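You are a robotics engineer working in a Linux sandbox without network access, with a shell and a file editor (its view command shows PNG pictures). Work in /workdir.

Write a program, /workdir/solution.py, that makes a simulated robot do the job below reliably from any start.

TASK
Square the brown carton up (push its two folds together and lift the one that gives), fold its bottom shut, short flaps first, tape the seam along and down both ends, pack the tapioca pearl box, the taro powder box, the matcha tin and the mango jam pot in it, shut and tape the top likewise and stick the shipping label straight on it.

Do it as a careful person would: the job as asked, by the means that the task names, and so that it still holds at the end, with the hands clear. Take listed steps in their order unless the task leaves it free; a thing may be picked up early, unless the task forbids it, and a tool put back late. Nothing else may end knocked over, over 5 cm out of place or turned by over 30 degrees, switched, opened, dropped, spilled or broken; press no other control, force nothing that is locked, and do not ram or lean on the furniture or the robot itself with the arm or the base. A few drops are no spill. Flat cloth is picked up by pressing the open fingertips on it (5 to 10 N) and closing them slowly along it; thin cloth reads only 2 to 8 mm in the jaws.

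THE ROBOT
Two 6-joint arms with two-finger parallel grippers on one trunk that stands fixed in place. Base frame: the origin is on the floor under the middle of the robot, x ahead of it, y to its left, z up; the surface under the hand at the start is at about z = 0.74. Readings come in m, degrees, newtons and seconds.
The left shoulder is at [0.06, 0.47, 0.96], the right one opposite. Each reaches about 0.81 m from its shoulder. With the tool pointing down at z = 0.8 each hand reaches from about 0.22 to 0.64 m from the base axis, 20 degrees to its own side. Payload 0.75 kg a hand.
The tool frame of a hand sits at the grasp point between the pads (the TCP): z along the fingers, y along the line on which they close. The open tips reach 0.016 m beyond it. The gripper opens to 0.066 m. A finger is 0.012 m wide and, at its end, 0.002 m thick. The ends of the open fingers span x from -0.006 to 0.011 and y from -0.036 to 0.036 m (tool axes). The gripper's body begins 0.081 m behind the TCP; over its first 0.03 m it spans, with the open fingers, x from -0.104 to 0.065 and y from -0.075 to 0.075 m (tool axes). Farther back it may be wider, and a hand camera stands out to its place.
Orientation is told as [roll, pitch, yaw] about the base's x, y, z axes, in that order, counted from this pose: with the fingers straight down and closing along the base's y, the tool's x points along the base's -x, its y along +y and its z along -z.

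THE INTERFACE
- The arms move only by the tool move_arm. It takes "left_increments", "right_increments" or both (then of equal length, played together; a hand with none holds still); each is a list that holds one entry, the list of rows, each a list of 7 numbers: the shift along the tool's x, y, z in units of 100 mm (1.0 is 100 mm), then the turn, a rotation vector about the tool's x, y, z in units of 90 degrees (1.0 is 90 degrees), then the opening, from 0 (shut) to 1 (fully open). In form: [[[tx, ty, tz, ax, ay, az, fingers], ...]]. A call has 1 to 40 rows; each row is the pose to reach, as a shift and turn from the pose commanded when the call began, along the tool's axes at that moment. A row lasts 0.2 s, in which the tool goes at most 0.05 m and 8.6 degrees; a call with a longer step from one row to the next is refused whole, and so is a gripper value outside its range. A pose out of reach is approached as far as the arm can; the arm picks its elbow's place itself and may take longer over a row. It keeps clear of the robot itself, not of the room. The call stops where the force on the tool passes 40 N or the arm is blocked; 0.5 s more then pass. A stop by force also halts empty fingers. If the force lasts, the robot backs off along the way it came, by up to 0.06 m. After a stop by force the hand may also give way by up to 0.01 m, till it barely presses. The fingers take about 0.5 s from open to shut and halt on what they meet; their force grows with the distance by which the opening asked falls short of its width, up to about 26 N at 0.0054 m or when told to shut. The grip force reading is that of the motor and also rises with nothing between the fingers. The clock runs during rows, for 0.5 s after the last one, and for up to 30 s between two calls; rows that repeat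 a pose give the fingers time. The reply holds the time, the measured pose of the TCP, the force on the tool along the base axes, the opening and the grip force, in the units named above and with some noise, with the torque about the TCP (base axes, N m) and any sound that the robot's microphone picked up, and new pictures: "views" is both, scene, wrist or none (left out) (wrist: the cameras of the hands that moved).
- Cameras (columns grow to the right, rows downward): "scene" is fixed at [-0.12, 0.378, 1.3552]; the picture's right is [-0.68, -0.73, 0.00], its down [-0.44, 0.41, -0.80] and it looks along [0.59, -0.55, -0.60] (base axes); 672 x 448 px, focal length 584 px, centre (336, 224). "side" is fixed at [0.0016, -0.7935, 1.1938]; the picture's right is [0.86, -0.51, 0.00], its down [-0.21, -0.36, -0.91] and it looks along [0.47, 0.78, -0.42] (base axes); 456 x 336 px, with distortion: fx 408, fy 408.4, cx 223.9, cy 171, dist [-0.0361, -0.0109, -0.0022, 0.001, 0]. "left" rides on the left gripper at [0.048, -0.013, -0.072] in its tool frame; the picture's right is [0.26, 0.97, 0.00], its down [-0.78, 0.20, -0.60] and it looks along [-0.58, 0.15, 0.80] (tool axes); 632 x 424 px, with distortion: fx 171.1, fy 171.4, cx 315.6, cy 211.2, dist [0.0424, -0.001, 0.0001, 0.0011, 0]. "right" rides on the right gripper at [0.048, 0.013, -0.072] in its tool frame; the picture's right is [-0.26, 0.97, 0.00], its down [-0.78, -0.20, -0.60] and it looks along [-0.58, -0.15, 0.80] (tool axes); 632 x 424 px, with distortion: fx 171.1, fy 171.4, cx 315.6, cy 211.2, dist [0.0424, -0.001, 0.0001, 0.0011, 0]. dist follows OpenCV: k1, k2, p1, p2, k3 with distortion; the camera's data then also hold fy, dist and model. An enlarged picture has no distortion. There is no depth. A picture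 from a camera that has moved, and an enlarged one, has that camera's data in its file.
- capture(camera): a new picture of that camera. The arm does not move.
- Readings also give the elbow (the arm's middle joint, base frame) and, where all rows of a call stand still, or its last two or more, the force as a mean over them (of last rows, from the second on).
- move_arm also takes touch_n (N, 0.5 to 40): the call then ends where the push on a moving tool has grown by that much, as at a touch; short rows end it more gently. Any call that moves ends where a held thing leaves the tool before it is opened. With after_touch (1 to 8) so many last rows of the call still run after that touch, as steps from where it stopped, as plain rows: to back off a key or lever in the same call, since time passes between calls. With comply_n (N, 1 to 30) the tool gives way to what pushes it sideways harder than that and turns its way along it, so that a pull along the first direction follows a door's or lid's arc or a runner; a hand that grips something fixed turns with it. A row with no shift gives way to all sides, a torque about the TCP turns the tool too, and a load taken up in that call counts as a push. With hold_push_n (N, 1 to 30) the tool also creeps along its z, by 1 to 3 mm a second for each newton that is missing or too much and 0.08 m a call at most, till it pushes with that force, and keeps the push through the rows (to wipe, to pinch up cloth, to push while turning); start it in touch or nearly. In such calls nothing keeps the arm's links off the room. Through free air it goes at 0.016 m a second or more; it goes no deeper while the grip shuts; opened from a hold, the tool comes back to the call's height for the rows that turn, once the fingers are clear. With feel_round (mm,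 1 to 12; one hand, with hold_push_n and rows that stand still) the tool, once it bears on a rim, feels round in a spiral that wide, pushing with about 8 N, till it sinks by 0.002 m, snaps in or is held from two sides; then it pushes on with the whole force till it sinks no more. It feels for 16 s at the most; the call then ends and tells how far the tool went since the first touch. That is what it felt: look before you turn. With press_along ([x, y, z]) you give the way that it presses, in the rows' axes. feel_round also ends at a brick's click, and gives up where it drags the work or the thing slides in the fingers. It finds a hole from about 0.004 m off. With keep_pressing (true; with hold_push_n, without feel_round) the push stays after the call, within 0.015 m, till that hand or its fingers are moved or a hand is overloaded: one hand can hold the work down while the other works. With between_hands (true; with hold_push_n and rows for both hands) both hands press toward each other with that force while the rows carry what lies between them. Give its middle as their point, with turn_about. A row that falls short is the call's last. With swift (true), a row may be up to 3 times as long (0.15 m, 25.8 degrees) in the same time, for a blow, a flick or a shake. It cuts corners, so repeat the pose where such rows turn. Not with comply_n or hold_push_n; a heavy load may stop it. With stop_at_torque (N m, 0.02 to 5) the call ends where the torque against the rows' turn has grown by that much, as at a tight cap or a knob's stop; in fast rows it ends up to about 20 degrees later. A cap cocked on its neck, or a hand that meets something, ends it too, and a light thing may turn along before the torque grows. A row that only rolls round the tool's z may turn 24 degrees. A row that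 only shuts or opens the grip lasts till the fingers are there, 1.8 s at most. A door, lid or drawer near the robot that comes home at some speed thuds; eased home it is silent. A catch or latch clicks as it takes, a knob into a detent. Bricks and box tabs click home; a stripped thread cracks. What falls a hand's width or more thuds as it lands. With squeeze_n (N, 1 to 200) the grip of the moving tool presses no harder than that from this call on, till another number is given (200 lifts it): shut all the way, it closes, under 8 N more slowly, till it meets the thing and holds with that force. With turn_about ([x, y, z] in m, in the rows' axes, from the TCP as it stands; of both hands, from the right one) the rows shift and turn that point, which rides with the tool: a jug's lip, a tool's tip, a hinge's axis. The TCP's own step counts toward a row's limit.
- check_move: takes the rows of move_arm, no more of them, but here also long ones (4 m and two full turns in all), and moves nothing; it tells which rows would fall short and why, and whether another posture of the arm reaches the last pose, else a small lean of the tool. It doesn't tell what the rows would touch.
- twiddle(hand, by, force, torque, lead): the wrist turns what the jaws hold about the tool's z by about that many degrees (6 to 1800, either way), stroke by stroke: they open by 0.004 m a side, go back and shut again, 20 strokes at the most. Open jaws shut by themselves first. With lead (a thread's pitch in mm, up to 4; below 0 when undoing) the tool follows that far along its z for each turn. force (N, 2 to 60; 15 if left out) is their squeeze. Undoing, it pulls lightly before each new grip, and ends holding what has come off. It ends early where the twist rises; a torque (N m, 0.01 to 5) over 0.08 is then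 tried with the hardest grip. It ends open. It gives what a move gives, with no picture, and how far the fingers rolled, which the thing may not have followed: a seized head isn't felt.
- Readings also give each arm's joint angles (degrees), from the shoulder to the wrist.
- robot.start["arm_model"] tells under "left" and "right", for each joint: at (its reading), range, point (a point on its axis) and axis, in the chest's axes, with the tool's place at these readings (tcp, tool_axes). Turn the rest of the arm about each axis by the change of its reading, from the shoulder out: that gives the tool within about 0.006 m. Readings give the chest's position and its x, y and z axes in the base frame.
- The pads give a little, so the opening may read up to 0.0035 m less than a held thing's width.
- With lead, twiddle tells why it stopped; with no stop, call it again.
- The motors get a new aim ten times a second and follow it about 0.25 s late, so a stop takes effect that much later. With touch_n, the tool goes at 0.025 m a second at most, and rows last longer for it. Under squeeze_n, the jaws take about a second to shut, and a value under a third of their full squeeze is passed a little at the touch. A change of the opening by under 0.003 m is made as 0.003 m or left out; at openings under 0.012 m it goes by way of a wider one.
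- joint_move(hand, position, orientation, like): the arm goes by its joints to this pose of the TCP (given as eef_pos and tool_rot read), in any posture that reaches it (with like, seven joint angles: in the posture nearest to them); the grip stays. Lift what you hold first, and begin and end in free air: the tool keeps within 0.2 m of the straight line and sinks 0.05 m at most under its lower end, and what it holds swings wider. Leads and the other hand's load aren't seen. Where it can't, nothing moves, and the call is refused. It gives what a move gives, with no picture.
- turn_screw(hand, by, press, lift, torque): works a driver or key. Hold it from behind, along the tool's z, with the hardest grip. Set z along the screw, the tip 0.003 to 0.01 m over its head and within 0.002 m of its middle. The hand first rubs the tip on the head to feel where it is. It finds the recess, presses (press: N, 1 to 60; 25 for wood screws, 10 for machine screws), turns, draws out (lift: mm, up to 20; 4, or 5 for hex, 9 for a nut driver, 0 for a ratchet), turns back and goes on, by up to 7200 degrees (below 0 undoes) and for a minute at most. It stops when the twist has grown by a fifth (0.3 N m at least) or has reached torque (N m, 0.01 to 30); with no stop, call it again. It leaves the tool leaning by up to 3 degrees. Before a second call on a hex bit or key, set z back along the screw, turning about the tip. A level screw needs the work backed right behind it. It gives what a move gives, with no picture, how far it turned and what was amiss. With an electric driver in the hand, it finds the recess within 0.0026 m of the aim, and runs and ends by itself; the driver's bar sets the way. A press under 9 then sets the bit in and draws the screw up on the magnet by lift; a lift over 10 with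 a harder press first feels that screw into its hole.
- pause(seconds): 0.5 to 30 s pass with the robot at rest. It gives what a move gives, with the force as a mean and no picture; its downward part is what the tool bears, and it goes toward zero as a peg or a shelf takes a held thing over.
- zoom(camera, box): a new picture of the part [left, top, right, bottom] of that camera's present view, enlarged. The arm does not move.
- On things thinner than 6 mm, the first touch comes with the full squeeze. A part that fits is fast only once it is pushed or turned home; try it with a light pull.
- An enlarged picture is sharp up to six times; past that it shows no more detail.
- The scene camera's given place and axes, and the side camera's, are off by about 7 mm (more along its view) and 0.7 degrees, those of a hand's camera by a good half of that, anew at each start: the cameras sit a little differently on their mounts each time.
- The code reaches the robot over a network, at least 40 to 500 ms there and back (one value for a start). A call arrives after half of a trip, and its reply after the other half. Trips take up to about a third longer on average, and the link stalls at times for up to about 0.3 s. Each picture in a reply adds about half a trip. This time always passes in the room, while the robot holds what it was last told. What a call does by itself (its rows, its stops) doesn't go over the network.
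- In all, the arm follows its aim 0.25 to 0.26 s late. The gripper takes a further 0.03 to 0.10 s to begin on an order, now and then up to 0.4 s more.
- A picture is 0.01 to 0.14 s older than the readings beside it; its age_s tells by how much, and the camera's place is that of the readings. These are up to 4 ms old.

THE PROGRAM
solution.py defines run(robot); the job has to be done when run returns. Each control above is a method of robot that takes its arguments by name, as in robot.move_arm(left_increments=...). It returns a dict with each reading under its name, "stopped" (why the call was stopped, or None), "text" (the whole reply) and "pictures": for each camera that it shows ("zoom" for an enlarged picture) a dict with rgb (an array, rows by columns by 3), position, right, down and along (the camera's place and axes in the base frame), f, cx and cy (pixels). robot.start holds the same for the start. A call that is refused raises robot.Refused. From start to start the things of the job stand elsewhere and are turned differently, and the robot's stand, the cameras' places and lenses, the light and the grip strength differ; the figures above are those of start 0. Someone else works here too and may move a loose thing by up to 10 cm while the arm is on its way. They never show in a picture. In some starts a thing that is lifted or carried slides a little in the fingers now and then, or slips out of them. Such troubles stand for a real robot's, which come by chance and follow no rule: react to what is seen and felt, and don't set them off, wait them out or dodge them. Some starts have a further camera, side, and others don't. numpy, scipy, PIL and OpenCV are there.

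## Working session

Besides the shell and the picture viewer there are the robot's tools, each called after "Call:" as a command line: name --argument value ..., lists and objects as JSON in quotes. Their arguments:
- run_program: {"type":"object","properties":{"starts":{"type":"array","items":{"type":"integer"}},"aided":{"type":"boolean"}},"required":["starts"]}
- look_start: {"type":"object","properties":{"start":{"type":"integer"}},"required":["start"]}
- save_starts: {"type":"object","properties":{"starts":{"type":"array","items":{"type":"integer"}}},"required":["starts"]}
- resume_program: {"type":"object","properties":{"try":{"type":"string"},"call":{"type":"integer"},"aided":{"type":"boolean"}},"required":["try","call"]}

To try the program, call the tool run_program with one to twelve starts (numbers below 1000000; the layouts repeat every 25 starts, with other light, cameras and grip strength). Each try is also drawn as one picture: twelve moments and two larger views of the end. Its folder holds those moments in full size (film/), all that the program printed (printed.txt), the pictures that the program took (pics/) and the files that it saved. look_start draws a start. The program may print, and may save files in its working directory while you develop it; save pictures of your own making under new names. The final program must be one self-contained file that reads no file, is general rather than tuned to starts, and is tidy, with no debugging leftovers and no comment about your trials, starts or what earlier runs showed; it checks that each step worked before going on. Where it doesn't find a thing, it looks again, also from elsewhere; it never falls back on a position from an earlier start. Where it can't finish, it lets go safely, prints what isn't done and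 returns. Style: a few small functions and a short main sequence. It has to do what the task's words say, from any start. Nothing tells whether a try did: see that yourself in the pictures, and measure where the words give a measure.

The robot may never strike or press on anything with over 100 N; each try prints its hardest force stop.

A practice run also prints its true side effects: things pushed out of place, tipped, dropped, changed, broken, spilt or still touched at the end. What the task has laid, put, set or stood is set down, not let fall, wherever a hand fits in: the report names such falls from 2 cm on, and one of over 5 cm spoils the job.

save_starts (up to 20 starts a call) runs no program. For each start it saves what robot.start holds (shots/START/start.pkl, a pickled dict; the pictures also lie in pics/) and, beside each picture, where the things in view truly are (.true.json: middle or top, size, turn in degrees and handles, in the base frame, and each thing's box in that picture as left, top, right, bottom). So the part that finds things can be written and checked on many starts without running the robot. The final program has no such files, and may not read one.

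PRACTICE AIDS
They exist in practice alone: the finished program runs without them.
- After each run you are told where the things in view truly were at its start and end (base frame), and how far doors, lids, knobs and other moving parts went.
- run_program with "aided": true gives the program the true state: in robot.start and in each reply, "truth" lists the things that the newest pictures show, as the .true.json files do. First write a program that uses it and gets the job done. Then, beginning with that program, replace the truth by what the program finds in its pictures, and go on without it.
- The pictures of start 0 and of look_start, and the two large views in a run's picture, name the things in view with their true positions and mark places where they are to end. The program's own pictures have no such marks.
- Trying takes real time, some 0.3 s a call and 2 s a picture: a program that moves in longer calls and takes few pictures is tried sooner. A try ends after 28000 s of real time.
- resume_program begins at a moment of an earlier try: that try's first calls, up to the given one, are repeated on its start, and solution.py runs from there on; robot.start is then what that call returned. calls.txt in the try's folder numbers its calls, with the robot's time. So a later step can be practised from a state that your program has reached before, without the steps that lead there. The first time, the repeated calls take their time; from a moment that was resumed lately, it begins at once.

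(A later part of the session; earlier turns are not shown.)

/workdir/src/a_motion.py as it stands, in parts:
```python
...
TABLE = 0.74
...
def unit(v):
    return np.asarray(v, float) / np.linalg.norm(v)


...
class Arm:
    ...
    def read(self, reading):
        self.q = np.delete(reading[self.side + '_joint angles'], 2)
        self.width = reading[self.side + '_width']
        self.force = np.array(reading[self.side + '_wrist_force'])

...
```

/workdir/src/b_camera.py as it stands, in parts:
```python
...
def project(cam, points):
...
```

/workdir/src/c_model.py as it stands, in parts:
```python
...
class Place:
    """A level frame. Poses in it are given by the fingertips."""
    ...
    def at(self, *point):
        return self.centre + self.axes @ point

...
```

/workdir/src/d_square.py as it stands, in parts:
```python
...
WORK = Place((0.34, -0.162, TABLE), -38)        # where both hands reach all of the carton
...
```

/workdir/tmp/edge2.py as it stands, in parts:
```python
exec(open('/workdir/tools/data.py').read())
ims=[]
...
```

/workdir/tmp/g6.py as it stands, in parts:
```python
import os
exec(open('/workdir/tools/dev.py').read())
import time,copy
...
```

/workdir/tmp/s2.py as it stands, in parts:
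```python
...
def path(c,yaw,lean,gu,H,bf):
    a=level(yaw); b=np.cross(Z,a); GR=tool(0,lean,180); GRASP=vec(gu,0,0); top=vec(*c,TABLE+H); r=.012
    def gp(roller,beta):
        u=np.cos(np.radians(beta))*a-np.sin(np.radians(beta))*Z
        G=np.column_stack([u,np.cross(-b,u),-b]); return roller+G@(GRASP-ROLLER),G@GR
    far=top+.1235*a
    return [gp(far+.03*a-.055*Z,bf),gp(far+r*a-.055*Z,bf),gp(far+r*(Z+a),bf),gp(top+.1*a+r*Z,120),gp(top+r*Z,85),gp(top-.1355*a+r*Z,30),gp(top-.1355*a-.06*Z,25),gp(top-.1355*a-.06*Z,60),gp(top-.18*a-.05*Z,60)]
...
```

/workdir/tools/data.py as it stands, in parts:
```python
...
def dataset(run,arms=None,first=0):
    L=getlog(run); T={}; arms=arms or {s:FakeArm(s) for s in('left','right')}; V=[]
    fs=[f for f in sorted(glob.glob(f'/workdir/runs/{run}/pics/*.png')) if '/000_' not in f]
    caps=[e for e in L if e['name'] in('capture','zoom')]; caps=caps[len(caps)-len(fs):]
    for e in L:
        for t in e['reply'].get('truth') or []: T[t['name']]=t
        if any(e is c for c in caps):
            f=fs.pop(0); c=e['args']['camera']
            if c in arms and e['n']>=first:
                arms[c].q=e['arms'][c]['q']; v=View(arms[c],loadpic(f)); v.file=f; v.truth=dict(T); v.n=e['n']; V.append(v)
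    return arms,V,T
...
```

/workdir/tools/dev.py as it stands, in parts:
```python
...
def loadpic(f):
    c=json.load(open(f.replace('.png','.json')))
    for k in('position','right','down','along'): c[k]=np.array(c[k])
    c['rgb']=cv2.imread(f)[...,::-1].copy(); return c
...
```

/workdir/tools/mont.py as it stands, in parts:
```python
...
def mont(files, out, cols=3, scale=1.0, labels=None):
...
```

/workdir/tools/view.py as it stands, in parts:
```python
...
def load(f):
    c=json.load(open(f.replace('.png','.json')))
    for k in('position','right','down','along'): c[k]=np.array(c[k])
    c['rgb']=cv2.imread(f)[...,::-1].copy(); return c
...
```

Call:
run_program --starts '[213,200,201,209,219,224,215,223,208,203]'

```text
start 213: the program ran to its end; ended at 1826 s after 743 calls; force stops 0; side effects: none; picture: runs/108_start213/film.png
truly, at the start (base frame, m): brown carton middle [0.467, -0.066, 0.742], turned -79.0 degrees; tapioca pearl box middle [0.327, 0.265, 0.76], turned 156.0 degrees; brown carton inside top [0.423, -0.075, 0.828], turned -79.0 degrees; taro powder box middle [0.317, 0.115, 0.758], turned -103.0 degrees; matcha tin middle [0.434, 0.184, 0.76], turned -80.0 degrees; mango jam pot middle [0.532, 0.28, 0.76], turned 70.0 degrees; shipping label middle [0.54, 0.155, 0.815], turned -103.0 degrees; brown carton left bottom flap middle [0.372, -0.049, 0.749], turned to 0.0 degrees (shut 90.0, open 0.0); brown carton front bottom flap middle [0.375, -0.084, 0.742], turned to 0.0 degrees (shut 90.0, open 0.0); brown carton left wall middle [0.461, -0.032, 0.749], turned to 2.0 degrees (shut 90.0, open 0.0); label feeder middle [0.565, 0.149, 0.777], turned -103.0 degrees; brown carton back bottom flap middle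 [0.407, -0.251, 0.752], turned to 0.0 degrees (shut 90.0, open 0.0); brown carton back wall middle [0.499, -0.233, 0.752], turned to 178.0 degrees (shut 90.0, open 0.0); brown carton left top flap middle [0.549, -0.015, 0.749], turned to 0.0 degrees (shut 90.0, open 0.0); brown carton front top flap middle [0.559, -0.049, 0.742], turned to 0.0 degrees (shut 90.0, open 0.0); brown carton back top flap middle [0.591, -0.216, 0.752], turned to 0.0 degrees (shut 90.0, open 0.0)
truly, at the end (base frame, m): brown carton middle [0.4, -0.086, 0.792], turned -41.0 degrees; tapioca pearl box middle [0.416, -0.151, 0.767], turned -46.0 degrees; brown carton inside top [0.343, -0.152, 0.748], turned -41.0 degrees; taro powder box middle [0.359, -0.216, 0.765], turned 138.0 degrees; matcha tin middle [0.328, -0.076, 0.768], turned -16.0 degrees; mango jam pot middle [0.273, -0.139, 0.768], turned -174.0 degrees; shipping label middle [0.37, -0.118, 0.845], turned -132.0 degrees; brown carton right top flap middle [0.402, -0.203, 0.839], turned to 90.0 degrees (shut 90.0, open 0.0); red tape gun middle [0.423, -0.514, 0.769], turned -13.0 degrees; brown carton back top flap middle [0.314, -0.184, 0.843], turned to 90.0 degrees (shut 90.0, open 0.0); brown carton right wall middle [0.435, -0.231, 0.792], turned to 90.3 degrees (shut 90.0, open 0.0); brown carton back wall middle [0.285, -0.217, 0.792], turned to 89.7 degrees (shut 90.0, open 0.0); label feeder middle [0.565, 0.149, 0.777], turned -103.0 degrees; brown carton front top flap middle [0.371, -0.119, 0.843], turned to 90.3 degrees (shut 90.0, open 0.0); brown carton left top flap middle [0.283, -0.1, 0.839], turned to 90.0 degrees (shut 90.0, open 0.0); brown carton back bottom flap middle [0.314, -0.184, 0.742], turned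 to 90.0 degrees (shut 90.0, open 0.0)
truly, parts that move: brown carton left bottom flap turns from 90 (shut) to 0 (open) degrees: 0 at the start, 0 to 140.6 on the way, 89.7 at the end; brown carton front bottom flap turns from 90 (shut) to 0 (open) degrees: 0 at the start, -7.3 to 90.4 on the way, 90 at the end; brown carton left wall turns from 90 (shut) to 0 (open) degrees: 2 at the start, 2 to 135 on the way, 90.3 at the end; brown carton back bottom flap turns from 90 (shut) to 0 (open) degrees: 0 at the start, -4.1 to 90.4 on the way, 90 at the end; brown carton back wall turns from 90 (shut) to 0 (open) degrees: 178 at the start, 45 to 178 on the way, 89.7 at the end; brown carton left top flap turns from 90 (shut) to 0 (open) degrees: 0 at the start, -1.2 to 125.4 on the way, 90 at the end; brown carton front top flap turns from 90 (shut) to 0 (open) degrees: 0 at the start, -5.2 to 90.3 on the way, 90.3 at the end; brown carton back top flap turns from 90 (shut) to 0 (open) degrees: 0 at the start, -2 to 90.3 on the way, 90 at the end
Trying again: an arm was stopped.
Trying again: the taro powder box is not in the fingers.
The carton is packed, taped and labelled.

start 200: the program ran to its end; ended at 1638 s after 733 calls; force stops 0; side effects: none; picture: runs/108_start200/film.png
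truly, at the start (base frame, m): brown carton middle [0.405, -0.149, 0.742], turned -87.0 degrees; tapioca pearl box middle [0.348, 0.185, 0.76], turned 176.0 degrees; brown carton inside top [0.361, -0.152, 0.828], turned -87.0 degrees; taro powder box middle [0.477, 0.175, 0.758], turned 81.0 degrees; matcha tin middle [0.469, 0.06, 0.76], turned -174.0 degrees; mango jam pot middle [0.37, 0.072, 0.76], turned -117.0 degrees; shipping label middle [0.625, 0.129, 0.815], turned -71.0 degrees; brown carton left bottom flap middle [0.313, -0.119, 0.749], turned to 0.0 degrees (shut 90.0, open 0.0); brown carton front bottom flap middle [0.311, -0.155, 0.742], turned to 0.0 degrees (shut 90.0, open 0.0); brown carton left wall middle [0.403, -0.114, 0.749], turned to 2.0 degrees (shut 90.0, open 0.0); brown carton back bottom flap middle [0.321, -0.324, 0.752], turned to 0.0 degrees (shut 90.0, open 0.0); brown carton back wall middle [0.415, -0.319, 0.752], turned to 178.0 degrees (shut 90.0, open 0.0); brown carton left top flap middle [0.493, -0.109, 0.749], turned to 0.0 degrees (shut 90.0, open 0.0); brown carton front top flap middle [0.499, -0.144, 0.742], turned to 0.0 degrees (shut 90.0, open 0.0); brown carton right bottom flap middle [0.327, -0.359, 0.745], turned to -0.0 degrees (shut 90.0, open 0.0); brown carton right wall middle [0.417, -0.354, 0.745], turned to 2.0 degrees (shut 90.0, open 0.0)
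truly, at the end (base frame, m): brown carton middle [0.405, -0.088, 0.792], turned -36.0 degrees; tapioca pearl box middle [0.422, -0.16, 0.767], turned -38.0 degrees; brown carton inside top [0.354, -0.158, 0.748], turned -36.0 degrees; taro powder box middle [0.372, -0.223, 0.765], turned 142.0 degrees; matcha tin middle [0.337, -0.086, 0.768], turned -48.0 degrees; mango jam pot middle [0.285, -0.152, 0.768], turned -32.0 degrees; shipping label middle [0.377, -0.121, 0.845], turned -128.0 degrees; brown carton right top flap middle [0.417, -0.204, 0.839], turned to 90.0 degrees (shut 90.0, open 0.0); brown carton back top flap middle [0.328, -0.193, 0.843], turned to 90.0 degrees (shut 90.0, open 0.0); brown carton back wall middle [0.303, -0.228, 0.792], turned to 89.9 degrees (shut 90.0, open 0.0); brown carton right wall middle [0.452, -0.229, 0.792], turned to 90.1 degrees (shut 90.0, open 0.0); red tape gun middle [0.478, -0.554, 0.769], turned 11.0 degrees; brown carton front top flap middle [0.379, -0.123, 0.843], turned to 90.3 degrees (shut 90.0, open 0.0); brown carton left top flap middle [0.29, -0.112, 0.839], turned to 90.0 degrees (shut 90.0, open 0.0); brown carton back bottom flap middle [0.328, -0.193, 0.742], turned to 90.0 degrees (shut 90.0, open 0.0); label feeder middle [0.649, 0.137, 0.777], turned -71.0 degrees
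truly, parts that move: brown carton left bottom flap turns from 90 (shut) to 0 (open) degrees: 0 at the start, -0.8 to 140.5 on the way, 89.7 at the end; brown carton front bottom flap turns from 90 (shut) to 0 (open) degrees: 0 at the start, -8 to 90.5 on the way, 90 at the end; brown carton left wall turns from 90 (shut) to 0 (open) degrees: 2 at the start, 2 to 135 on the way, 90.1 at the end; brown carton back bottom flap turns from 90 (shut) to 0 (open) degrees: 0 at the start, -4.4 to 90.5 on the way, 90 at the end; brown carton back wall turns from 90 (shut) to 0 (open) degrees: 178 at the start, 45 to 178 on the way, 89.9 at the end; brown carton left top flap turns from 90 (shut) to 0 (open) degrees: 0 at the start, 0 to 125.4 on the way, 90 at the end; brown carton front top flap turns from 90 (shut) to 0 (open) degrees: 0 at the start, -5.7 to 90.3 on the way, 90.3 at the end; brown carton right bottom flap turns from 90 (shut) to 0 (open) degrees: -0 at the start, -3.6 to 139.8 on the way, 89.7 at the end
Trying again: the matcha tin is not where it was.
Trying again: an arm was stopped.
The carton is packed, taped and labelled.

start 201: the program ran to its end; ended at 1497 s after 644 calls; force stops 0; side effects: none; picture: runs/108_start201/film.png
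truly, at the start (base frame, m): brown carton middle [0.435, -0.125, 0.742], turned -62.0 degrees; tapioca pearl box middle [0.321, 0.245, 0.76], turned -9.0 degrees; brown carton inside top [0.395, -0.146, 0.828], turned -62.0 degrees; taro powder box middle [0.352, 0.101, 0.758], turned 67.0 degrees; matcha tin middle [0.465, 0.144, 0.76], turned 144.0 degrees; mango jam pot middle [0.601, 0.278, 0.76], turned 63.0 degrees; shipping label middle [0.59, 0.152, 0.815], turned -123.0 degrees; brown carton left bottom flap middle [0.339, -0.136, 0.749], turned to 0.0 degrees (shut 90.0, open 0.0); brown carton front bottom flap middle [0.352, -0.169, 0.742], turned to 0.0 degrees (shut 90.0, open 0.0); brown carton left wall middle [0.418, -0.094, 0.749], turned to 2.0 degrees (shut 90.0, open 0.0); brown carton back bottom flap middle [0.432, -0.319, 0.752], turned to 0.0 degrees (shut 90.0, open 0.0); brown carton left top flap middle [0.498, -0.051, 0.749], turned to 0.0 degrees (shut 90.0, open 0.0); brown carton front top flap middle [0.517, -0.081, 0.742], turned to 0.0 degrees (shut 90.0, open 0.0); brown carton back wall middle [0.515, -0.275, 0.752], turned to 178.0 degrees (shut 90.0, open 0.0); label feeder middle [0.611, 0.138, 0.777], turned -123.0 degrees; brown carton right bottom flap middle [0.452, -0.348, 0.745], turned to -0.0 degrees (shut 90.0, open 0.0)
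truly, at the end (base frame, m): brown carton middle [0.396, -0.092, 0.792], turned -39.0 degrees; tapioca pearl box middle [0.412, -0.165, 0.767], turned 140.0 degrees; brown carton inside top [0.342, -0.16, 0.748], turned -39.0 degrees; taro powder box middle [0.362, -0.226, 0.765], turned -40.0 degrees; matcha tin middle [0.321, -0.094, 0.768], turned -107.0 degrees; mango jam pot middle [0.272, -0.15, 0.768], turned -162.0 degrees; shipping label middle [0.369, -0.13, 0.845], turned -129.0 degrees; brown carton right top flap middle [0.403, -0.209, 0.839], turned to 90.0 degrees (shut 90.0, open 0.0); brown carton back top flap middle [0.314, -0.194, 0.843], turned to 90.0 degrees (shut 90.0, open 0.0); brown carton right wall middle [0.437, -0.236, 0.792], turned to 90.4 degrees (shut 90.0, open 0.0); brown carton back wall middle [0.287, -0.227, 0.792], turned to 89.6 degrees (shut 90.0, open 0.0); red tape gun middle [0.51, -0.511, 0.769], turned 26.0 degrees; brown carton front top flap middle [0.369, -0.126, 0.843], turned to 90.3 degrees (shut 90.0, open 0.0); brown carton left top flap middle [0.28, -0.111, 0.839], turned to 90.0 degrees (shut 90.0, open 0.0); label feeder middle [0.611, 0.138, 0.777], turned -123.0 degrees; brown carton back bottom flap middle [0.314, -0.194, 0.742], turned to 90.0 degrees (shut 90.0, open 0.0)
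truly, parts that move: brown carton left bottom flap turns from 90 (shut) to 0 (open) degrees: 0 at the start, -1 to 138.8 on the way, 89.7 at the end; brown carton front bottom flap turns from 90 (shut) to 0 (open) degrees: 0 at the start, -7.6 to 90.4 on the way, 90 at the end; brown carton left wall turns from 90 (shut) to 0 (open) degrees: 2 at the start, 2 to 135 on the way, 90.3 at the end; brown carton back bottom flap turns from 90 (shut) to 0 (open) degrees: 0 at the start, -4.8 to 90.4 on the way, 90 at the end; brown carton left top flap turns from 90 (shut) to 0 (open) degrees: 0 at the start, 0 to 125.4 on the way, 90 at the end; brown carton front top flap turns from 90 (shut) to 0 (open) degrees: 0 at the start, -4.3 to 90.3 on the way, 90.3 at the end; brown carton back wall turns from 90 (shut) to 0 (open) degrees: 178 at the start, 45 to 178 on the way, 89.6 at the end; brown carton right bottom flap turns from 90 (shut) to 0 (open) degrees: -0 at the start, -1.8 to 136 on the way, 89.7 at the end
The carton is packed, taped and labelled.

start 209: the program ran to its end; ended at 1340 s after 620 calls; force stops 0; side effects: none; picture: runs/108_start209/film.png
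truly, at the start (base frame, m): brown carton middle [0.39, -0.105, 0.742], turned -90.0 degrees; tapioca pearl box middle [0.25, 0.088, 0.76], turned -162.0 degrees; brown carton inside top [0.345, -0.105, 0.828], turned -90.0 degrees; taro powder box middle [0.399, 0.269, 0.758], turned 6.0 degrees; matcha tin middle [0.445, 0.09, 0.76], turned -90.0 degrees; mango jam pot middle [0.379, 0.181, 0.76], turned -120.0 degrees; shipping label middle [0.555, 0.14, 0.815], turned -90.0 degrees; brown carton left bottom flap middle [0.3, -0.07, 0.749], turned to 0.0 degrees (shut 90.0, open 0.0); brown carton front bottom flap middle [0.296, -0.105, 0.742], turned to 0.0 degrees (shut 90.0, open 0.0); brown carton left wall middle [0.39, -0.07, 0.749], turned to 2.0 degrees (shut 90.0, open 0.0); brown carton back bottom flap middle [0.296, -0.275, 0.752], turned to 0.0 degrees (shut 90.0, open 0.0); brown carton back wall middle [0.39, -0.275, 0.752], turned to 178.0 degrees (shut 90.0, open 0.0); label feeder middle [0.581, 0.14, 0.777], turned -90.0 degrees; brown carton left top flap middle [0.48, -0.07, 0.749], turned to 0.0 degrees (shut 90.0, open 0.0); brown carton front top flap middle [0.484, -0.105, 0.742], turned to 0.0 degrees (shut 90.0, open 0.0); brown carton right bottom flap middle [0.3, -0.31, 0.745], turned to -0.0 degrees (shut 90.0, open 0.0)
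truly, at the end (base frame, m): brown carton middle [0.399, -0.09, 0.792], turned -37.0 degrees; tapioca pearl box middle [0.415, -0.161, 0.767], turned 143.0 degrees; brown carton inside top [0.346, -0.16, 0.748], turned -37.0 degrees; taro powder box middle [0.366, -0.223, 0.765], turned -39.0 degrees; matcha tin middle [0.334, -0.082, 0.768], turned 19.0 degrees; mango jam pot middle [0.281, -0.152, 0.768], turned -40.0 degrees; shipping label middle [0.371, -0.125, 0.846], turned -128.0 degrees; brown carton right top flap middle [0.409, -0.207, 0.839], turned to 90.0 degrees (shut 90.0, open 0.0); red tape gun middle [0.415, -0.516, 0.769], turned 9.0 degrees; brown carton back top flap middle [0.32, -0.194, 0.843], turned to 90.0 degrees (shut 90.0, open 0.0); brown carton back wall middle [0.294, -0.229, 0.792], turned to 89.9 degrees (shut 90.0, open 0.0); brown carton right wall middle [0.444, -0.233, 0.792], turned to 90.1 degrees (shut 90.0, open 0.0); brown carton front top flap middle [0.373, -0.125, 0.843], turned to 90.3 degrees (shut 90.0, open 0.0); label feeder middle [0.58, 0.14, 0.777], turned -90.0 degrees; brown carton right bottom flap middle [0.409, -0.207, 0.745], turned to 89.7 degrees (shut 90.0, open 0.0); brown carton left top flap middle [0.283, -0.112, 0.839], turned to 90.0 degrees (shut 90.0, open 0.0)
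truly, parts that move: brown carton left bottom flap turns from 90 (shut) to 0 (open) degrees: 0 at the start, 0 to 138.8 on the way, 89.7 at the end; brown carton front bottom flap turns from 90 (shut) to 0 (open) degrees: 0 at the start, -8.7 to 90.4 on the way, 90 at the end; brown carton left wall turns from 90 (shut) to 0 (open) degrees: 2 at the start, 2 to 135 on the way, 90.1 at the end; brown carton back bottom flap turns from 90 (shut) to 0 (open) degrees: 0 at the start, -4.4 to 90.4 on the way, 90 at the end; brown carton back wall turns from 90 (shut) to 0 (open) degrees: 178 at the start, 45 to 178 on the way, 89.9 at the end; brown carton left top flap turns from 90 (shut) to 0 (open) degrees: 0 at the start, 0 to 125.4 on the way, 90 at the end; brown carton front top flap turns from 90 (shut) to 0 (open) degrees: 0 at the start, -5 to 90.3 on the way, 90.3 at the end; brown carton right bottom flap turns from 90 (shut) to 0 (open) degrees: -0 at the start, -0.4 to 138.4 on the way, 89.7 at the end
The carton is packed, taped and labelled.

start 219: the program ran to its end; ended at 1656 s after 672 calls; force stops 0; side effects: none; picture: runs/108_start219/film.png
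truly, at the start (base frame, m): brown carton middle [0.44, -0.105, 0.742], turned -90.0 degrees; tapioca pearl box middle [0.34, 0.072, 0.76], turned -75.0 degrees; brown carton inside top [0.395, -0.105, 0.828], turned -90.0 degrees; taro powder box middle [0.453, 0.104, 0.758], turned 110.0 degrees; matcha tin middle [0.36, 0.214, 0.76], turned -53.0 degrees; mango jam pot middle [0.457, 0.226, 0.76], turned -172.0 degrees; shipping label middle [0.605, 0.14, 0.815], turned -90.0 degrees; brown carton left bottom flap middle [0.35, -0.07, 0.749], turned to 0.0 degrees (shut 90.0, open 0.0); brown carton front bottom flap middle [0.346, -0.105, 0.742], turned to 0.0 degrees (shut 90.0, open 0.0); label feeder middle [0.631, 0.14, 0.777], turned -90.0 degrees; brown carton back bottom flap middle [0.346, -0.275, 0.752], turned to 0.0 degrees (shut 90.0, open 0.0); brown carton left wall middle [0.44, -0.07, 0.749], turned to 2.0 degrees (shut 90.0, open 0.0); brown carton right bottom flap middle [0.35, -0.31, 0.745], turned to -0.0 degrees (shut 90.0, open 0.0); brown carton left top flap middle [0.53, -0.07, 0.749], turned to 0.0 degrees (shut 90.0, open 0.0); brown carton back wall middle [0.44, -0.275, 0.752], turned to 178.0 degrees (shut 90.0, open 0.0); brown carton right wall middle [0.44, -0.31, 0.745], turned to 2.0 degrees (shut 90.0, open 0.0)
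truly, at the end (base frame, m): brown carton middle [0.396, -0.083, 0.792], turned -37.0 degrees; tapioca pearl box middle [0.415, -0.154, 0.767], turned 142.0 degrees; brown carton inside top [0.344, -0.152, 0.748], turned -37.0 degrees; taro powder box middle [0.366, -0.218, 0.765], turned -39.0 degrees; matcha tin middle [0.326, -0.081, 0.768], turned 135.0 degrees; mango jam pot middle [0.28, -0.147, 0.768], turned -24.0 degrees; shipping label middle [0.369, -0.118, 0.845], turned -128.0 degrees; brown carton right top flap middle [0.407, -0.2, 0.839], turned to 90.0 degrees (shut 90.0, open 0.0); brown carton back top flap middle [0.319, -0.188, 0.843], turned to 90.0 degrees (shut 90.0, open 0.0); red tape gun middle [0.467, -0.517, 0.769], turned 8.0 degrees; brown carton back wall middle [0.293, -0.222, 0.792], turned to 90.6 degrees (shut 90.0, open 0.0); brown carton right wall middle [0.441, -0.226, 0.792], turned to 89.4 degrees (shut 90.0, open 0.0); brown carton front top flap middle [0.37, -0.117, 0.843], turned to 90.3 degrees (shut 90.0, open 0.0); brown carton right bottom flap middle [0.407, -0.2, 0.745], turned to 89.7 degrees (shut 90.0, open 0.0); brown carton left top flap middle [0.282, -0.105, 0.839], turned to 90.0 degrees (shut 90.0, open 0.0); brown carton back bottom flap middle [0.319, -0.188, 0.742], turned to 90.0 degrees (shut 90.0, open 0.0)
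truly, parts that move: brown carton left bottom flap turns from 90 (shut) to 0 (open) degrees: 0 at the start, -0.7 to 140.9 on the way, 89.7 at the end; brown carton front bottom flap turns from 90 (shut) to 0 (open) degrees: 0 at the start, -6.8 to 90.5 on the way, 90 at the end; brown carton back bottom flap turns from 90 (shut) to 0 (open) degrees: 0 at the start, -4.7 to 90.5 on the way, 90 at the end; brown carton left wall turns from 90 (shut) to 0 (open) degrees: 2 at the start, 2 to 135 on the way, 89.4 at the end; brown carton right bottom flap turns from 90 (shut) to 0 (open) degrees: -0 at the start, -0 to 140.4 on the way, 89.7 at the end; brown carton left top flap turns from 90 (shut) to 0 (open) degrees: 0 at the start, 0 to 125.4 on the way, 90 at the end; brown carton back wall turns from 90 (shut) to 0 (open) degrees: 178 at the start, 45 to 178 on the way, 90.6 at the end; brown carton right wall turns from 90 (shut) to 0 (open) degrees: 2 at the start, 2 to 135 on the way, 89.4 at the end
Trying again: an arm was stopped.
The carton is packed, taped and labelled.

start 224: the program ran to its end; ended at 1508 s after 657 calls; force stops 0; side effects: none; picture: runs/108_start224/film.png
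truly, at the start (base frame, m): brown carton middle [0.44, -0.205, 0.742], turned -90.0 degrees; tapioca pearl box middle [0.331, -0.011, 0.76], turned -105.0 degrees; brown carton inside top [0.395, -0.205, 0.828], turned -90.0 degrees; taro powder box middle [0.446, 0.188, 0.758], turned 58.0 degrees; matcha tin middle [0.437, 0.039, 0.76], turned -176.0 degrees; mango jam pot middle [0.632, -0.094, 0.76], turned -115.0 degrees; shipping label middle [0.605, 0.04, 0.815], turned -90.0 degrees; brown carton left bottom flap middle [0.35, -0.17, 0.749], turned to 0.0 degrees (shut 90.0, open 0.0); brown carton front bottom flap middle [0.346, -0.205, 0.742], turned to 0.0 degrees (shut 90.0, open 0.0); brown carton left wall middle [0.44, -0.17, 0.749], turned to 2.0 degrees (shut 90.0, open 0.0); brown carton back bottom flap middle [0.346, -0.375, 0.752], turned to 0.0 degrees (shut 90.0, open 0.0); label feeder middle [0.631, 0.04, 0.777], turned -90.0 degrees; brown carton left top flap middle [0.53, -0.17, 0.749], turned to 0.0 degrees (shut 90.0, open 0.0); brown carton back wall middle [0.44, -0.375, 0.752], turned to 178.0 degrees (shut 90.0, open 0.0); brown carton front top flap middle [0.534, -0.205, 0.742], turned to 0.0 degrees (shut 90.0, open 0.0); brown carton right bottom flap middle [0.35, -0.41, 0.745], turned to -0.0 degrees (shut 90.0, open 0.0)
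truly, at the end (base frame, m): brown carton middle [0.407, -0.082, 0.792], turned -41.0 degrees; tapioca pearl box middle [0.418, -0.153, 0.767], turned 137.0 degrees; brown carton inside top [0.35, -0.147, 0.748], turned -41.0 degrees; taro powder box middle [0.363, -0.214, 0.765], turned -42.0 degrees; matcha tin middle [0.341, -0.07, 0.768], turned -116.0 degrees; mango jam pot middle [0.28, -0.134, 0.768], turned 8.0 degrees; shipping label middle [0.377, -0.114, 0.845], turned -133.0 degrees; brown carton right top flap middle [0.408, -0.198, 0.839], turned to 90.0 degrees (shut 90.0, open 0.0); brown carton back top flap middle [0.32, -0.179, 0.843], turned to 90.1 degrees (shut 90.0, open 0.0); brown carton right wall middle [0.44, -0.227, 0.792], turned to 90.3 degrees (shut 90.0, open 0.0); brown carton back wall middle [0.291, -0.211, 0.792], turned to 89.7 degrees (shut 90.0, open 0.0); brown carton front top flap middle [0.379, -0.114, 0.843], turned to 90.3 degrees (shut 90.0, open 0.0); red tape gun middle [0.47, -0.623, 0.769], turned 0.0 degrees; brown carton left top flap middle [0.29, -0.095, 0.839], turned to 90.0 degrees (shut 90.0, open 0.0); brown carton back bottom flap middle [0.32, -0.179, 0.742], turned to 90.0 degrees (shut 90.0, open 0.0); brown carton left wall middle [0.258, -0.066, 0.792], turned to 90.3 degrees (shut 90.0, open 0.0)
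truly, parts that move: brown carton left bottom flap turns from 90 (shut) to 0 (open) degrees: 0 at the start, 0 to 138.7 on the way, 89.7 at the end; brown carton front bottom flap turns from 90 (shut) to 0 (open) degrees: 0 at the start, -8.3 to 90.5 on the way, 90 at the end; brown carton left wall turns from 90 (shut) to 0 (open) degrees: 2 at the start, 2 to 135 on the way, 90.3 at the end; brown carton back bottom flap turns from 90 (shut) to 0 (open) degrees: 0 at the start, -4.6 to 90.5 on the way, 90 at the end; brown carton left top flap turns from 90 (shut) to 0 (open) degrees: 0 at the start, -1.1 to 125.4 on the way, 90 at the end; brown carton back wall turns from 90 (shut) to 0 (open) degrees: 178 at the start, 45 to 178 on the way, 89.7 at the end; brown carton front top flap turns from 90 (shut) to 0 (open) degrees: 0 at the start, -4.2 to 90.3 on the way, 90.3 at the end; brown carton right bottom flap turns from 90 (shut) to 0 (open) degrees: -0 at the start, -1.4 to 140.4 on the way, 89.7 at the end
The carton is packed, taped and labelled.

start 215: the program ran to its end; ended at 1568 s after 660 calls; force stops 0; side effects: none; picture: runs/108_start215/film.png
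truly, at the start (base frame, m): brown carton middle [0.43, -0.181, 0.742], turned -73.0 degrees; tapioca pearl box middle [0.554, 0.233, 0.76], turned 4.0 degrees; brown carton inside top [0.388, -0.194, 0.828], turned -73.0 degrees; taro powder box middle [0.365, 0.037, 0.758], turned 128.0 degrees; matcha tin middle [0.632, -0.084, 0.76], turned 42.0 degrees; mango jam pot middle [0.324, 0.145, 0.76], turned 70.0 degrees; shipping label middle [0.576, 0.063, 0.815], turned -80.0 degrees; brown carton left bottom flap middle [0.334, -0.173, 0.749], turned to 0.0 degrees (shut 90.0, open 0.0); brown carton front bottom flap middle [0.34, -0.208, 0.742], turned to 0.0 degrees (shut 90.0, open 0.0); brown carton left wall middle [0.42, -0.147, 0.749], turned to 2.0 degrees (shut 90.0, open 0.0); brown carton left top flap middle [0.507, -0.122, 0.749], turned to 0.0 degrees (shut 90.0, open 0.0); brown carton back bottom flap middle [0.389, -0.371, 0.752], turned to 0.0 degrees (shut 90.0, open 0.0); brown carton front top flap middle [0.52, -0.154, 0.742], turned to 0.0 degrees (shut 90.0, open 0.0); brown carton back wall middle [0.479, -0.344, 0.752], turned to 178.0 degrees (shut 90.0, open 0.0); brown carton right bottom flap middle [0.403, -0.403, 0.745], turned to -0.0 degrees (shut 90.0, open 0.0); brown carton right wall middle [0.489, -0.378, 0.745], turned to 2.0 degrees (shut 90.0, open 0.0)
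truly, at the end (base frame, m): brown carton middle [0.404, -0.074, 0.792], turned -37.0 degrees; tapioca pearl box middle [0.419, -0.147, 0.767], turned 140.0 degrees; brown carton inside top [0.351, -0.143, 0.748], turned -37.0 degrees; taro powder box middle [0.368, -0.21, 0.765], turned -39.0 degrees; matcha tin middle [0.335, -0.071, 0.768], turned -171.0 degrees; mango jam pot middle [0.28, -0.138, 0.768], turned -109.0 degrees; shipping label middle [0.377, -0.11, 0.845], turned -129.0 degrees; brown carton right top flap middle [0.413, -0.191, 0.839], turned to 90.0 degrees (shut 90.0, open 0.0); brown carton back top flap middle [0.324, -0.177, 0.843], turned to 90.1 degrees (shut 90.0, open 0.0); brown carton back wall middle [0.298, -0.212, 0.792], turned to 89.9 degrees (shut 90.0, open 0.0); brown carton right wall middle [0.448, -0.217, 0.792], turned to 90.1 degrees (shut 90.0, open 0.0); red tape gun middle [0.535, -0.557, 0.769], turned 33.0 degrees; brown carton front top flap middle [0.378, -0.108, 0.843], turned to 90.3 degrees (shut 90.0, open 0.0); brown carton left top flap middle [0.288, -0.095, 0.839], turned to 90.0 degrees (shut 90.0, open 0.0); brown carton back bottom flap middle [0.324, -0.177, 0.742], turned to 90.0 degrees (shut 90.0, open 0.0); label feeder middle [0.601, 0.068, 0.777], turned -80.0 degrees
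truly, parts that move: brown carton left bottom flap turns from 90 (shut) to 0 (open) degrees: 0 at the start, 0 to 139 on the way, 89.7 at the end; brown carton front bottom flap turns from 90 (shut) to 0 (open) degrees: 0 at the start, -8.4 to 90.5 on the way, 90 at the end; brown carton left wall turns from 90 (shut) to 0 (open) degrees: 2 at the start, 2 to 135 on the way, 90.1 at the end; brown carton left top flap turns from 90 (shut) to 0 (open) degrees: 0 at the start, -0.2 to 125.5 on the way, 90 at the end; brown carton back bottom flap turns from 90 (shut) to 0 (open) degrees: 0 at the start, -4.8 to 90.5 on the way, 90 at the end; brown carton front top flap turns from 90 (shut) to 0 (open) degrees: 0 at the start, -4.2 to 90.3 on the way, 90.3 at the end; brown carton back wall turns from 90 (shut) to 0 (open) degrees: 178 at the start, 45 to 178 on the way, 89.9 at the end; brown carton right bottom flap turns from 90 (shut) to 0 (open) degrees: -0 at the start, -1.8 to 140.9 on the way, 89.7 at the end
The carton is packed, taped and labelled.

start 223: the program ran to its end; ended at 1561 s after 649 calls; force stops 0; side effects: none; picture: runs/108_start223/film.png
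truly, at the start (base frame, m): brown carton middle [0.417, -0.135, 0.742], turned -77.0 degrees; tapioca pearl box middle [0.376, 0.078, 0.76], turned -114.0 degrees; brown carton inside top [0.374, -0.145, 0.828], turned -77.0 degrees; taro powder box middle [0.374, 0.218, 0.758], turned 95.0 degrees; matcha tin middle [0.482, 0.099, 0.76], turned -141.0 degrees; mango jam pot middle [0.487, 0.215, 0.76], turned -33.0 degrees; shipping label middle [0.619, 0.131, 0.815], turned -66.0 degrees; brown carton left bottom flap middle [0.321, -0.121, 0.749], turned to 0.0 degrees (shut 90.0, open 0.0); brown carton front bottom flap middle [0.326, -0.156, 0.742], turned to 0.0 degrees (shut 90.0, open 0.0); brown carton left wall middle [0.409, -0.101, 0.749], turned to 2.0 degrees (shut 90.0, open 0.0); brown carton left top flap middle [0.496, -0.08, 0.749], turned to 0.0 degrees (shut 90.0, open 0.0); brown carton front top flap middle [0.508, -0.113, 0.742], turned to 0.0 degrees (shut 90.0, open 0.0); brown carton back bottom flap middle [0.365, -0.322, 0.752], turned to 0.0 degrees (shut 90.0, open 0.0); brown carton back wall middle [0.456, -0.3, 0.752], turned to 178.0 degrees (shut 90.0, open 0.0); brown carton right bottom flap middle [0.377, -0.355, 0.745], turned to -0.0 degrees (shut 90.0, open 0.0); brown carton back top flap middle [0.548, -0.278, 0.752], turned to 0.0 degrees (shut 90.0, open 0.0)
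truly, at the end (base frame, m): brown carton middle [0.401, -0.077, 0.792], turned -39.0 degrees; tapioca pearl box middle [0.416, -0.152, 0.767], turned 139.0 degrees; brown carton inside top [0.347, -0.144, 0.748], turned -39.0 degrees; taro powder box middle [0.362, -0.213, 0.765], turned -40.0 degrees; matcha tin middle [0.333, -0.071, 0.768], turned -29.0 degrees; mango jam pot middle [0.275, -0.136, 0.768], turned 61.0 degrees; shipping label middle [0.369, -0.111, 0.845], turned -132.0 degrees; brown carton right top flap middle [0.408, -0.194, 0.839], turned to 90.0 degrees (shut 90.0, open 0.0); red tape gun middle [0.435, -0.495, 0.769], turned 1.0 degrees; brown carton back top flap middle [0.319, -0.178, 0.843], turned to 90.0 degrees (shut 90.0, open 0.0); brown carton right wall middle [0.441, -0.221, 0.792], turned to 90.0 degrees (shut 90.0, open 0.0); brown carton back wall middle [0.292, -0.212, 0.792], turned to 90.0 degrees (shut 90.0, open 0.0); brown carton front top flap middle [0.374, -0.111, 0.843], turned to 90.3 degrees (shut 90.0, open 0.0); brown carton left top flap middle [0.285, -0.095, 0.839], turned to 90.0 degrees (shut 90.0, open 0.0); brown carton back bottom flap middle [0.319, -0.178, 0.742], turned to 90.0 degrees (shut 90.0, open 0.0); label feeder middle [0.642, 0.142, 0.777], turned -66.0 degrees
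truly, parts that move: brown carton left bottom flap turns from 90 (shut) to 0 (open) degrees: 0 at the start, 0 to 140.4 on the way, 89.7 at the end; brown carton front bottom flap turns from 90 (shut) to 0 (open) degrees: 0 at the start, -8.5 to 90.6 on the way, 90 at the end; brown carton left wall turns from 90 (shut) to 0 (open) degrees: 2 at the start, 2 to 135 on the way, 90 at the end; brown carton left top flap turns from 90 (shut) to 0 (open) degrees: 0 at the start, 0 to 125.5 on the way, 90 at the end; brown carton front top flap turns from 90 (shut) to 0 (open) degrees: 0 at the start, -4.2 to 90.3 on the way, 90.3 at the end; brown carton back bottom flap turns from 90 (shut) to 0 (open) degrees: 0 at the start, -4.7 to 90.6 on the way, 90 at the end; brown carton back wall turns from 90 (shut) to 0 (open) degrees: 178 at the start, 45 to 178 on the way, 90 at the end; brown carton right bottom flap turns from 90 (shut) to 0 (open) degrees: -0 at the start, -4.9 to 140 on the way, 89.7 at the end
The carton is packed, taped and labelled.

start 208: the program ran to its end; ended at 1549 s after 704 calls; force stops 0; side effects: none; picture: runs/108_start208/film.png
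truly, at the start (base frame, m): brown carton middle [0.518, -0.235, 0.742], turned -94.0 degrees; tapioca pearl box middle [0.445, 0.026, 0.76], turned 143.0 degrees; brown carton inside top [0.474, -0.231, 0.828], turned -94.0 degrees; taro powder box middle [0.309, 0.053, 0.758], turned -179.0 degrees; matcha tin middle [0.618, -0.057, 0.76], turned -35.0 degrees; mango jam pot middle [0.396, 0.203, 0.76], turned -12.0 degrees; shipping label middle [0.601, 0.072, 0.815], turned -69.0 degrees; brown carton front bottom flap middle [0.425, -0.227, 0.742], turned to 0.0 degrees (shut 90.0, open 0.0); brown carton left bottom flap middle [0.431, -0.193, 0.749], turned to 0.0 degrees (shut 90.0, open 0.0); brown carton back bottom flap middle [0.412, -0.397, 0.752], turned to 0.0 degrees (shut 90.0, open 0.0); brown carton left wall middle [0.521, -0.2, 0.749], turned to 2.0 degrees (shut 90.0, open 0.0); brown carton right bottom flap middle [0.413, -0.432, 0.745], turned to -0.0 degrees (shut 90.0, open 0.0); brown carton back wall middle [0.505, -0.404, 0.752], turned to 178.0 degrees (shut 90.0, open 0.0); label feeder middle [0.625, 0.082, 0.777], turned -69.0 degrees; brown carton right wall middle [0.502, -0.439, 0.745], turned to 2.0 degrees (shut 90.0, open 0.0); brown carton left top flap middle [0.611, -0.206, 0.749], turned to 0.0 degrees (shut 90.0, open 0.0)
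truly, at the end (base frame, m): brown carton middle [0.407, -0.08, 0.792], turned -39.0 degrees; tapioca pearl box middle [0.425, -0.151, 0.767], turned -38.0 degrees; brown carton inside top [0.353, -0.148, 0.748], turned -39.0 degrees; taro powder box middle [0.37, -0.214, 0.765], turned 142.0 degrees; matcha tin middle [0.341, -0.079, 0.768], turned 101.0 degrees; mango jam pot middle [0.276, -0.136, 0.768], turned 152.0 degrees; shipping label middle [0.379, -0.117, 0.845], turned -131.0 degrees; brown carton right top flap middle [0.415, -0.199, 0.839], turned to 90.0 degrees (shut 90.0, open 0.0); brown carton back top flap middle [0.328, -0.184, 0.843], turned to 90.1 degrees (shut 90.0, open 0.0); brown carton back wall middle [0.301, -0.218, 0.792], turned to 91.1 degrees (shut 90.0, open 0.0); brown carton right wall middle [0.449, -0.225, 0.792], turned to 88.9 degrees (shut 90.0, open 0.0); red tape gun middle [0.425, -0.618, 0.769], turned 10.0 degrees; brown carton front top flap middle [0.38, -0.114, 0.843], turned to 90.3 degrees (shut 90.0, open 0.0); brown carton left top flap middle [0.293, -0.099, 0.839], turned to 90.0 degrees (shut 90.0, open 0.0); brown carton back bottom flap middle [0.328, -0.184, 0.742], turned to 90.0 degrees (shut 90.0, open 0.0); label feeder middle [0.625, 0.082, 0.777], turned -69.0 degrees
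truly, parts that move: brown carton front bottom flap turns from 90 (shut) to 0 (open) degrees: 0 at the start, -7.3 to 90.4 on the way, 90 at the end; brown carton left bottom flap turns from 90 (shut) to 0 (open) degrees: 0 at the start, -0.3 to 141.3 on the way, 89.7 at the end; brown carton back bottom flap turns from 90 (shut) to 0 (open) degrees: 0 at the start, -3 to 90.5 on the way, 90 at the end; brown carton left wall turns from 90 (shut) to 0 (open) degrees: 2 at the start, 2 to 135 on the way, 88.9 at the end; brown carton right bottom flap turns from 90 (shut) to 0 (open) degrees: -0 at the start, -4.6 to 142.3 on the way, 89.7 at the end; brown carton back wall turns from 90 (shut) to 0 (open) degrees: 178 at the start, 45 to 178 on the way, 91.1 at the end; brown carton right wall turns from 90 (shut) to 0 (open) degrees: 2 at the start, 2 to 135 on the way, 88.9 at the end; brown carton left top flap turns from 90 (shut) to 0 (open) degrees: 0 at the start, -0.6 to 125.4 on the way, 90 at the end
Trying again: the tapioca pearl box is not where it was.
The carton is packed, taped and labelled.

start 203: the program ran to its end; ended at 1677 s after 684 calls; force stops 0; side effects: none; picture: runs/108_start203/film.png
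truly, at the start (base frame, m): brown carton middle [0.44, -0.105, 0.742], turned -90.0 degrees; tapioca pearl box middle [0.311, 0.12, 0.76], turned -105.0 degrees; brown carton inside top [0.395, -0.105, 0.828], turned -90.0 degrees; taro powder box middle [0.411, 0.244, 0.758], turned 79.0 degrees; matcha tin middle [0.443, 0.141, 0.76], turned 53.0 degrees; mango jam pot middle [0.523, 0.271, 0.76], turned 62.0 degrees; shipping label middle [0.605, 0.14, 0.815], turned -90.0 degrees; brown carton left bottom flap middle [0.35, -0.07, 0.749], turned to 0.0 degrees (shut 90.0, open 0.0); brown carton front bottom flap middle [0.346, -0.105, 0.742], turned to 0.0 degrees (shut 90.0, open 0.0); water globe middle [0.36, 0.84, 0.789], turned -90.0 degrees; brown carton left wall middle [0.44, -0.07, 0.749], turned to 2.0 degrees (shut 90.0, open 0.0); brown carton back bottom flap middle [0.346, -0.275, 0.752], turned to 0.0 degrees (shut 90.0, open 0.0); brown carton back wall middle [0.44, -0.275, 0.752], turned to 178.0 degrees (shut 90.0, open 0.0); brown carton left top flap middle [0.53, -0.07, 0.749], turned to 0.0 degrees (shut 90.0, open 0.0); coffee cylinder middle [0.34, 0.955, 0.787], turned -90.0 degrees; brown carton right bottom flap middle [0.35, -0.31, 0.745], turned to -0.0 degrees (shut 90.0, open 0.0)
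truly, at the end (base frame, m): brown carton middle [0.408, -0.078, 0.792], turned -43.0 degrees; tapioca pearl box middle [0.42, -0.152, 0.767], turned 135.0 degrees; brown carton inside top [0.348, -0.141, 0.748], turned -43.0 degrees; taro powder box middle [0.361, -0.21, 0.765], turned -45.0 degrees; matcha tin middle [0.341, -0.066, 0.768], turned 142.0 degrees; mango jam pot middle [0.282, -0.128, 0.768], turned 151.0 degrees; shipping label middle [0.378, -0.112, 0.845], turned -134.0 degrees; brown carton right top flap middle [0.406, -0.195, 0.839], turned to 90.0 degrees (shut 90.0, open 0.0); brown carton back top flap middle [0.319, -0.173, 0.843], turned to 90.0 degrees (shut 90.0, open 0.0); red tape gun middle [0.464, -0.519, 0.769], turned 9.0 degrees; brown carton right wall middle [0.437, -0.225, 0.792], turned to 89.7 degrees (shut 90.0, open 0.0); brown carton back wall middle [0.289, -0.205, 0.792], turned to 90.3 degrees (shut 90.0, open 0.0); brown carton front top flap middle [0.378, -0.109, 0.843], turned to 90.3 degrees (shut 90.0, open 0.0); brown carton right bottom flap middle [0.406, -0.195, 0.745], turned to 89.7 degrees (shut 90.0, open 0.0); brown carton left top flap middle [0.292, -0.087, 0.839], turned to 90.0 degrees (shut 90.0, open 0.0); label feeder middle [0.631, 0.14, 0.777], turned -90.0 degrees
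truly, parts that move: brown carton left bottom flap turns from 90 (shut) to 0 (open) degrees: 0 at the start, 0 to 141.1 on the way, 89.7 at the end; brown carton front bottom flap turns from 90 (shut) to 0 (open) degrees: 0 at the start, -7.1 to 90.5 on the way, 90 at the end; brown carton left wall turns from 90 (shut) to 0 (open) degrees: 2 at the start, 2 to 135 on the way, 89.7 at the end; brown carton back bottom flap turns from 90 (shut) to 0 (open) degrees: 0 at the start, -3.9 to 90.5 on the way, 90 at the end; brown carton back wall turns from 90 (shut) to 0 (open) degrees: 178 at the start, 45 to 178 on the way, 90.3 at the end; brown carton left top flap turns from 90 (shut) to 0 (open) degrees: 0 at the start, 0 to 125.5 on the way, 90 at the end; brown carton right bottom flap turns from 90 (shut) to 0 (open) degrees: -0 at the start, -0 to 141.3 on the way, 89.7 at the end; brown carton front top flap turns from 90 (shut) to 0 (open) degrees: 0 at the start, -5.1 to 90.3 on the way, 90.3 at the end
Trying again: the tapioca pearl box is not where it was.
The carton is packed, taped and labelled.
```

```bash
cd /workdir; ls runs/108_start213 runs/108_start213/film; ls runs/108_start213/pics | tail -12; head -5 runs/108_start213/calls.txt; grep -n "stopped\|heard\|left the" runs/108_start213/calls.txt | head; cat exp/_r.py exp/insp.py; cat tools/mont.py
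```

```text
runs/108_start213:
calls.txt
film
film.png
pics
printed.txt
solution.py

runs/108_start213/film:
00_0s.png
01_64s.png
02_105s.png
03_182s.png
04_276s.png
05_430s.png
06_609s.png
07_896s.png
08_1052s.png
09_1298s.png
10_1528s.png
11_1826s.png
776_left.json
776_left.png
782_left.json
782_left.png
799_left.json
799_left.png
801_right.json
801_right.png
803_left.json
803_left.png
805_right.json
805_right.png
1 3.0 s move_arm
2 8.8 s move_arm
3 9.9 s move_arm
4 11.2 s pause
5 11.5 s capture
RUN='098_start4'
def inspect(rig):
    c=rig.places['carton']
    rig.travel(rig.left,vec(.3,.3,1.0),tool(60,35,180))
    def aim(arm,eye,target):
        best=None
        for az,le,ro in product(range(-180,180,15),range(0,100,10),range(-180,180,30)):
            rot=tool(az,le,ro); cam=rot@vec(-.58,.15*(1 if arm.side=='left' else -1),.8); pos=eye-rot@vec(.048,0,-.072)
            d=unit(target-eye); ang=np.degrees(np.arccos(cam@d)); loc=rot.T@d
            if ang<25 and loc[0]<-.55:
                q=arm.joints_for(pos,rot); m=min(margin(q),30)-ang/3
                if (best is None or m>best[0]) and Room(FIXTURES+rig.boxes(),rig.other(arm).balls()).clearance(arm.balls(q))>.015: best=m,pos,rot
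        if not best or best[0]<-3: return log('no view',eye)
        rig.travel(arm,*best[1:]); v=look(rig,arm); zoomat(rig,arm.side,target,HALF,v.cam)
    HALF=100
    aim(rig.right,c.at(.25,-.03,.17),c.at(.12,0,.06))
    aim(rig.right,c.at(-.22,-.04,.2),c.at(-.12,0,.06))
    HALF=140
    aim(rig.right,c.at(0,0,.3),c.at(0,0,.1))
    park(rig,rig.right)
def main(rig):
    resume(rig,RUN,100)
    p=snap(rig,'scene')['pictures']['scene']
    if RUN=='098_start4':
        rig.call('zoom',camera='scene',box=[420,130,600,250]); rig.call('zoom',camera='scene',box=[440,220,620,340])
    inspect(rig)
import sys, numpy as np
from PIL import Image, ImageDraw
def mont(files, out, cols=3, scale=1.0, labels=None):
    ims=[Image.open(f).convert('RGB') if isinstance(f,str) else Image.fromarray(f) for f in files]
    w=int(max(i.width for i in ims)*scale); h=int(max(i.height for i in ims)*scale)
    rows=(len(ims)+cols-1)//cols
    M=Image.new('RGB',(w*cols,h*rows))
    for k,i in enumerate(ims):
        i=i.resize((int(i.width*scale),int(i.height*scale)),Image.LANCZOS)
        d=ImageDraw.Draw(i)
        lab=labels[k] if labels else (files[k][-40:] if isinstance(files[k],str) else str(k))
        d.rectangle([0,0,6*len(lab)+4,12],fill=(0,0,0)); d.text((2,0),lab,fill=(255,255,0))
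        M.paste(i,((k%cols)*w,(k//cols)*h))
    M.save(out)
if __name__=='__main__':
    mont(sys.argv[4:],sys.argv[1],int(sys.argv[2]),float(sys.argv[3]))
```

```bash
cd /workdir && cat > tools/ends.py <<'E'
# ends.py OUT RUN... : for each run, the bottom seam, far wall, near wall and top, from the program's own pictures
exec(open('/workdir/tools/dev.py').read())
import os
from PIL import Image
sys.path.insert(0,'/workdir/tools'); from mont import mont
def pics(run):
    fs=sorted(glob.glob(f'/workdir/runs/{run}/pics/*.png'),key=lambda f:int(os.path.basename(f).split('_')[0]))
    return [f for f in fs if f.endswith(('left.png','right.png')) and '/000_' not in f]
def cam(f):
    c=json.load(open(f.replace('.png','.json')))
    for k in('position','right','down','along'): c[k]=np.array(c[k])
    return c
def virtual(f,target,half,size=240):
    c=loadpic(f); d=target-c['position']; a=unit(d); r=unit(np.cross(a,Z)); u=np.cross(a,r)
    g=np.linspace(-half,half,size); P=target+g[None,:,None]*r+g[:,None,None]*u*.8
    im=cv2.remap(c['rgb'],project(c,P).astype(np.float32),None,cv2.INTER_CUBIC); im=cv2.resize(im,(size,int(size*.8)))
    k=200/max(60,np.percentile(im,97)); return np.clip(im*k,0,255).astype(np.uint8)
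def best(fs,target,normal):
    def merit(f):
        c=cam(f); d=c['position']-target; u,v=project(c,target)
        if not(30<u<600 and 20<v<400) or -d@c['along']<=0: return -1
        patch=cv2.imread(f)[int(v)-8:int(v)+9,int(u)-8:int(u)+9].astype(float)
        return unit(d)@normal/np.linalg.norm(d)**.7*(patch[...,2]>patch[...,0]*1.25).mean()
    return max(fs,key=merit)
ims=[];labs=[]
for run in sys.argv[2:]:
    fs=pics(run); c=Place((.345,-.15,TABLE),-39)
    # the pictures taken with the gun in the hand mark the two tapings
    gun=[k for k,f in enumerate(fs) if 'right' in f and cam(f)['position'][2]>1.0 and np.linalg.norm(cam(f)['position'][:2]-(.53,-.3))<.1]
    after=fs[gun[-1]+1:]; first=fs[gun[0]+1:gun[0]+7]
    for name,ff,t,n,h in(('bottom',first,WORK.at(0,0,.19),Z,.17),('far',after,c.at(.12,0,.055),c.axes@X,.11),('near',after,c.at(-.12,0,.055),-c.axes@X,.11),('top',fs[-4:],c.at(0,0,.105),Z,.16)):
        ims.append(virtual(best(ff,t,n),t,h)); labs.append(run[9:]+' '+name)
mont(ims,sys.argv[1],4 if len(ims)<=20 else 8,1.0 if len(ims)>20 else 1.3,labs)
E
python3 tools/ends.py tmp/m1.png 108_start{213,200,201,209,219}; python3 tools/ends.py tmp/m2.png 108_start{224,215,223,208,203}
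```

```text
(no output)
```

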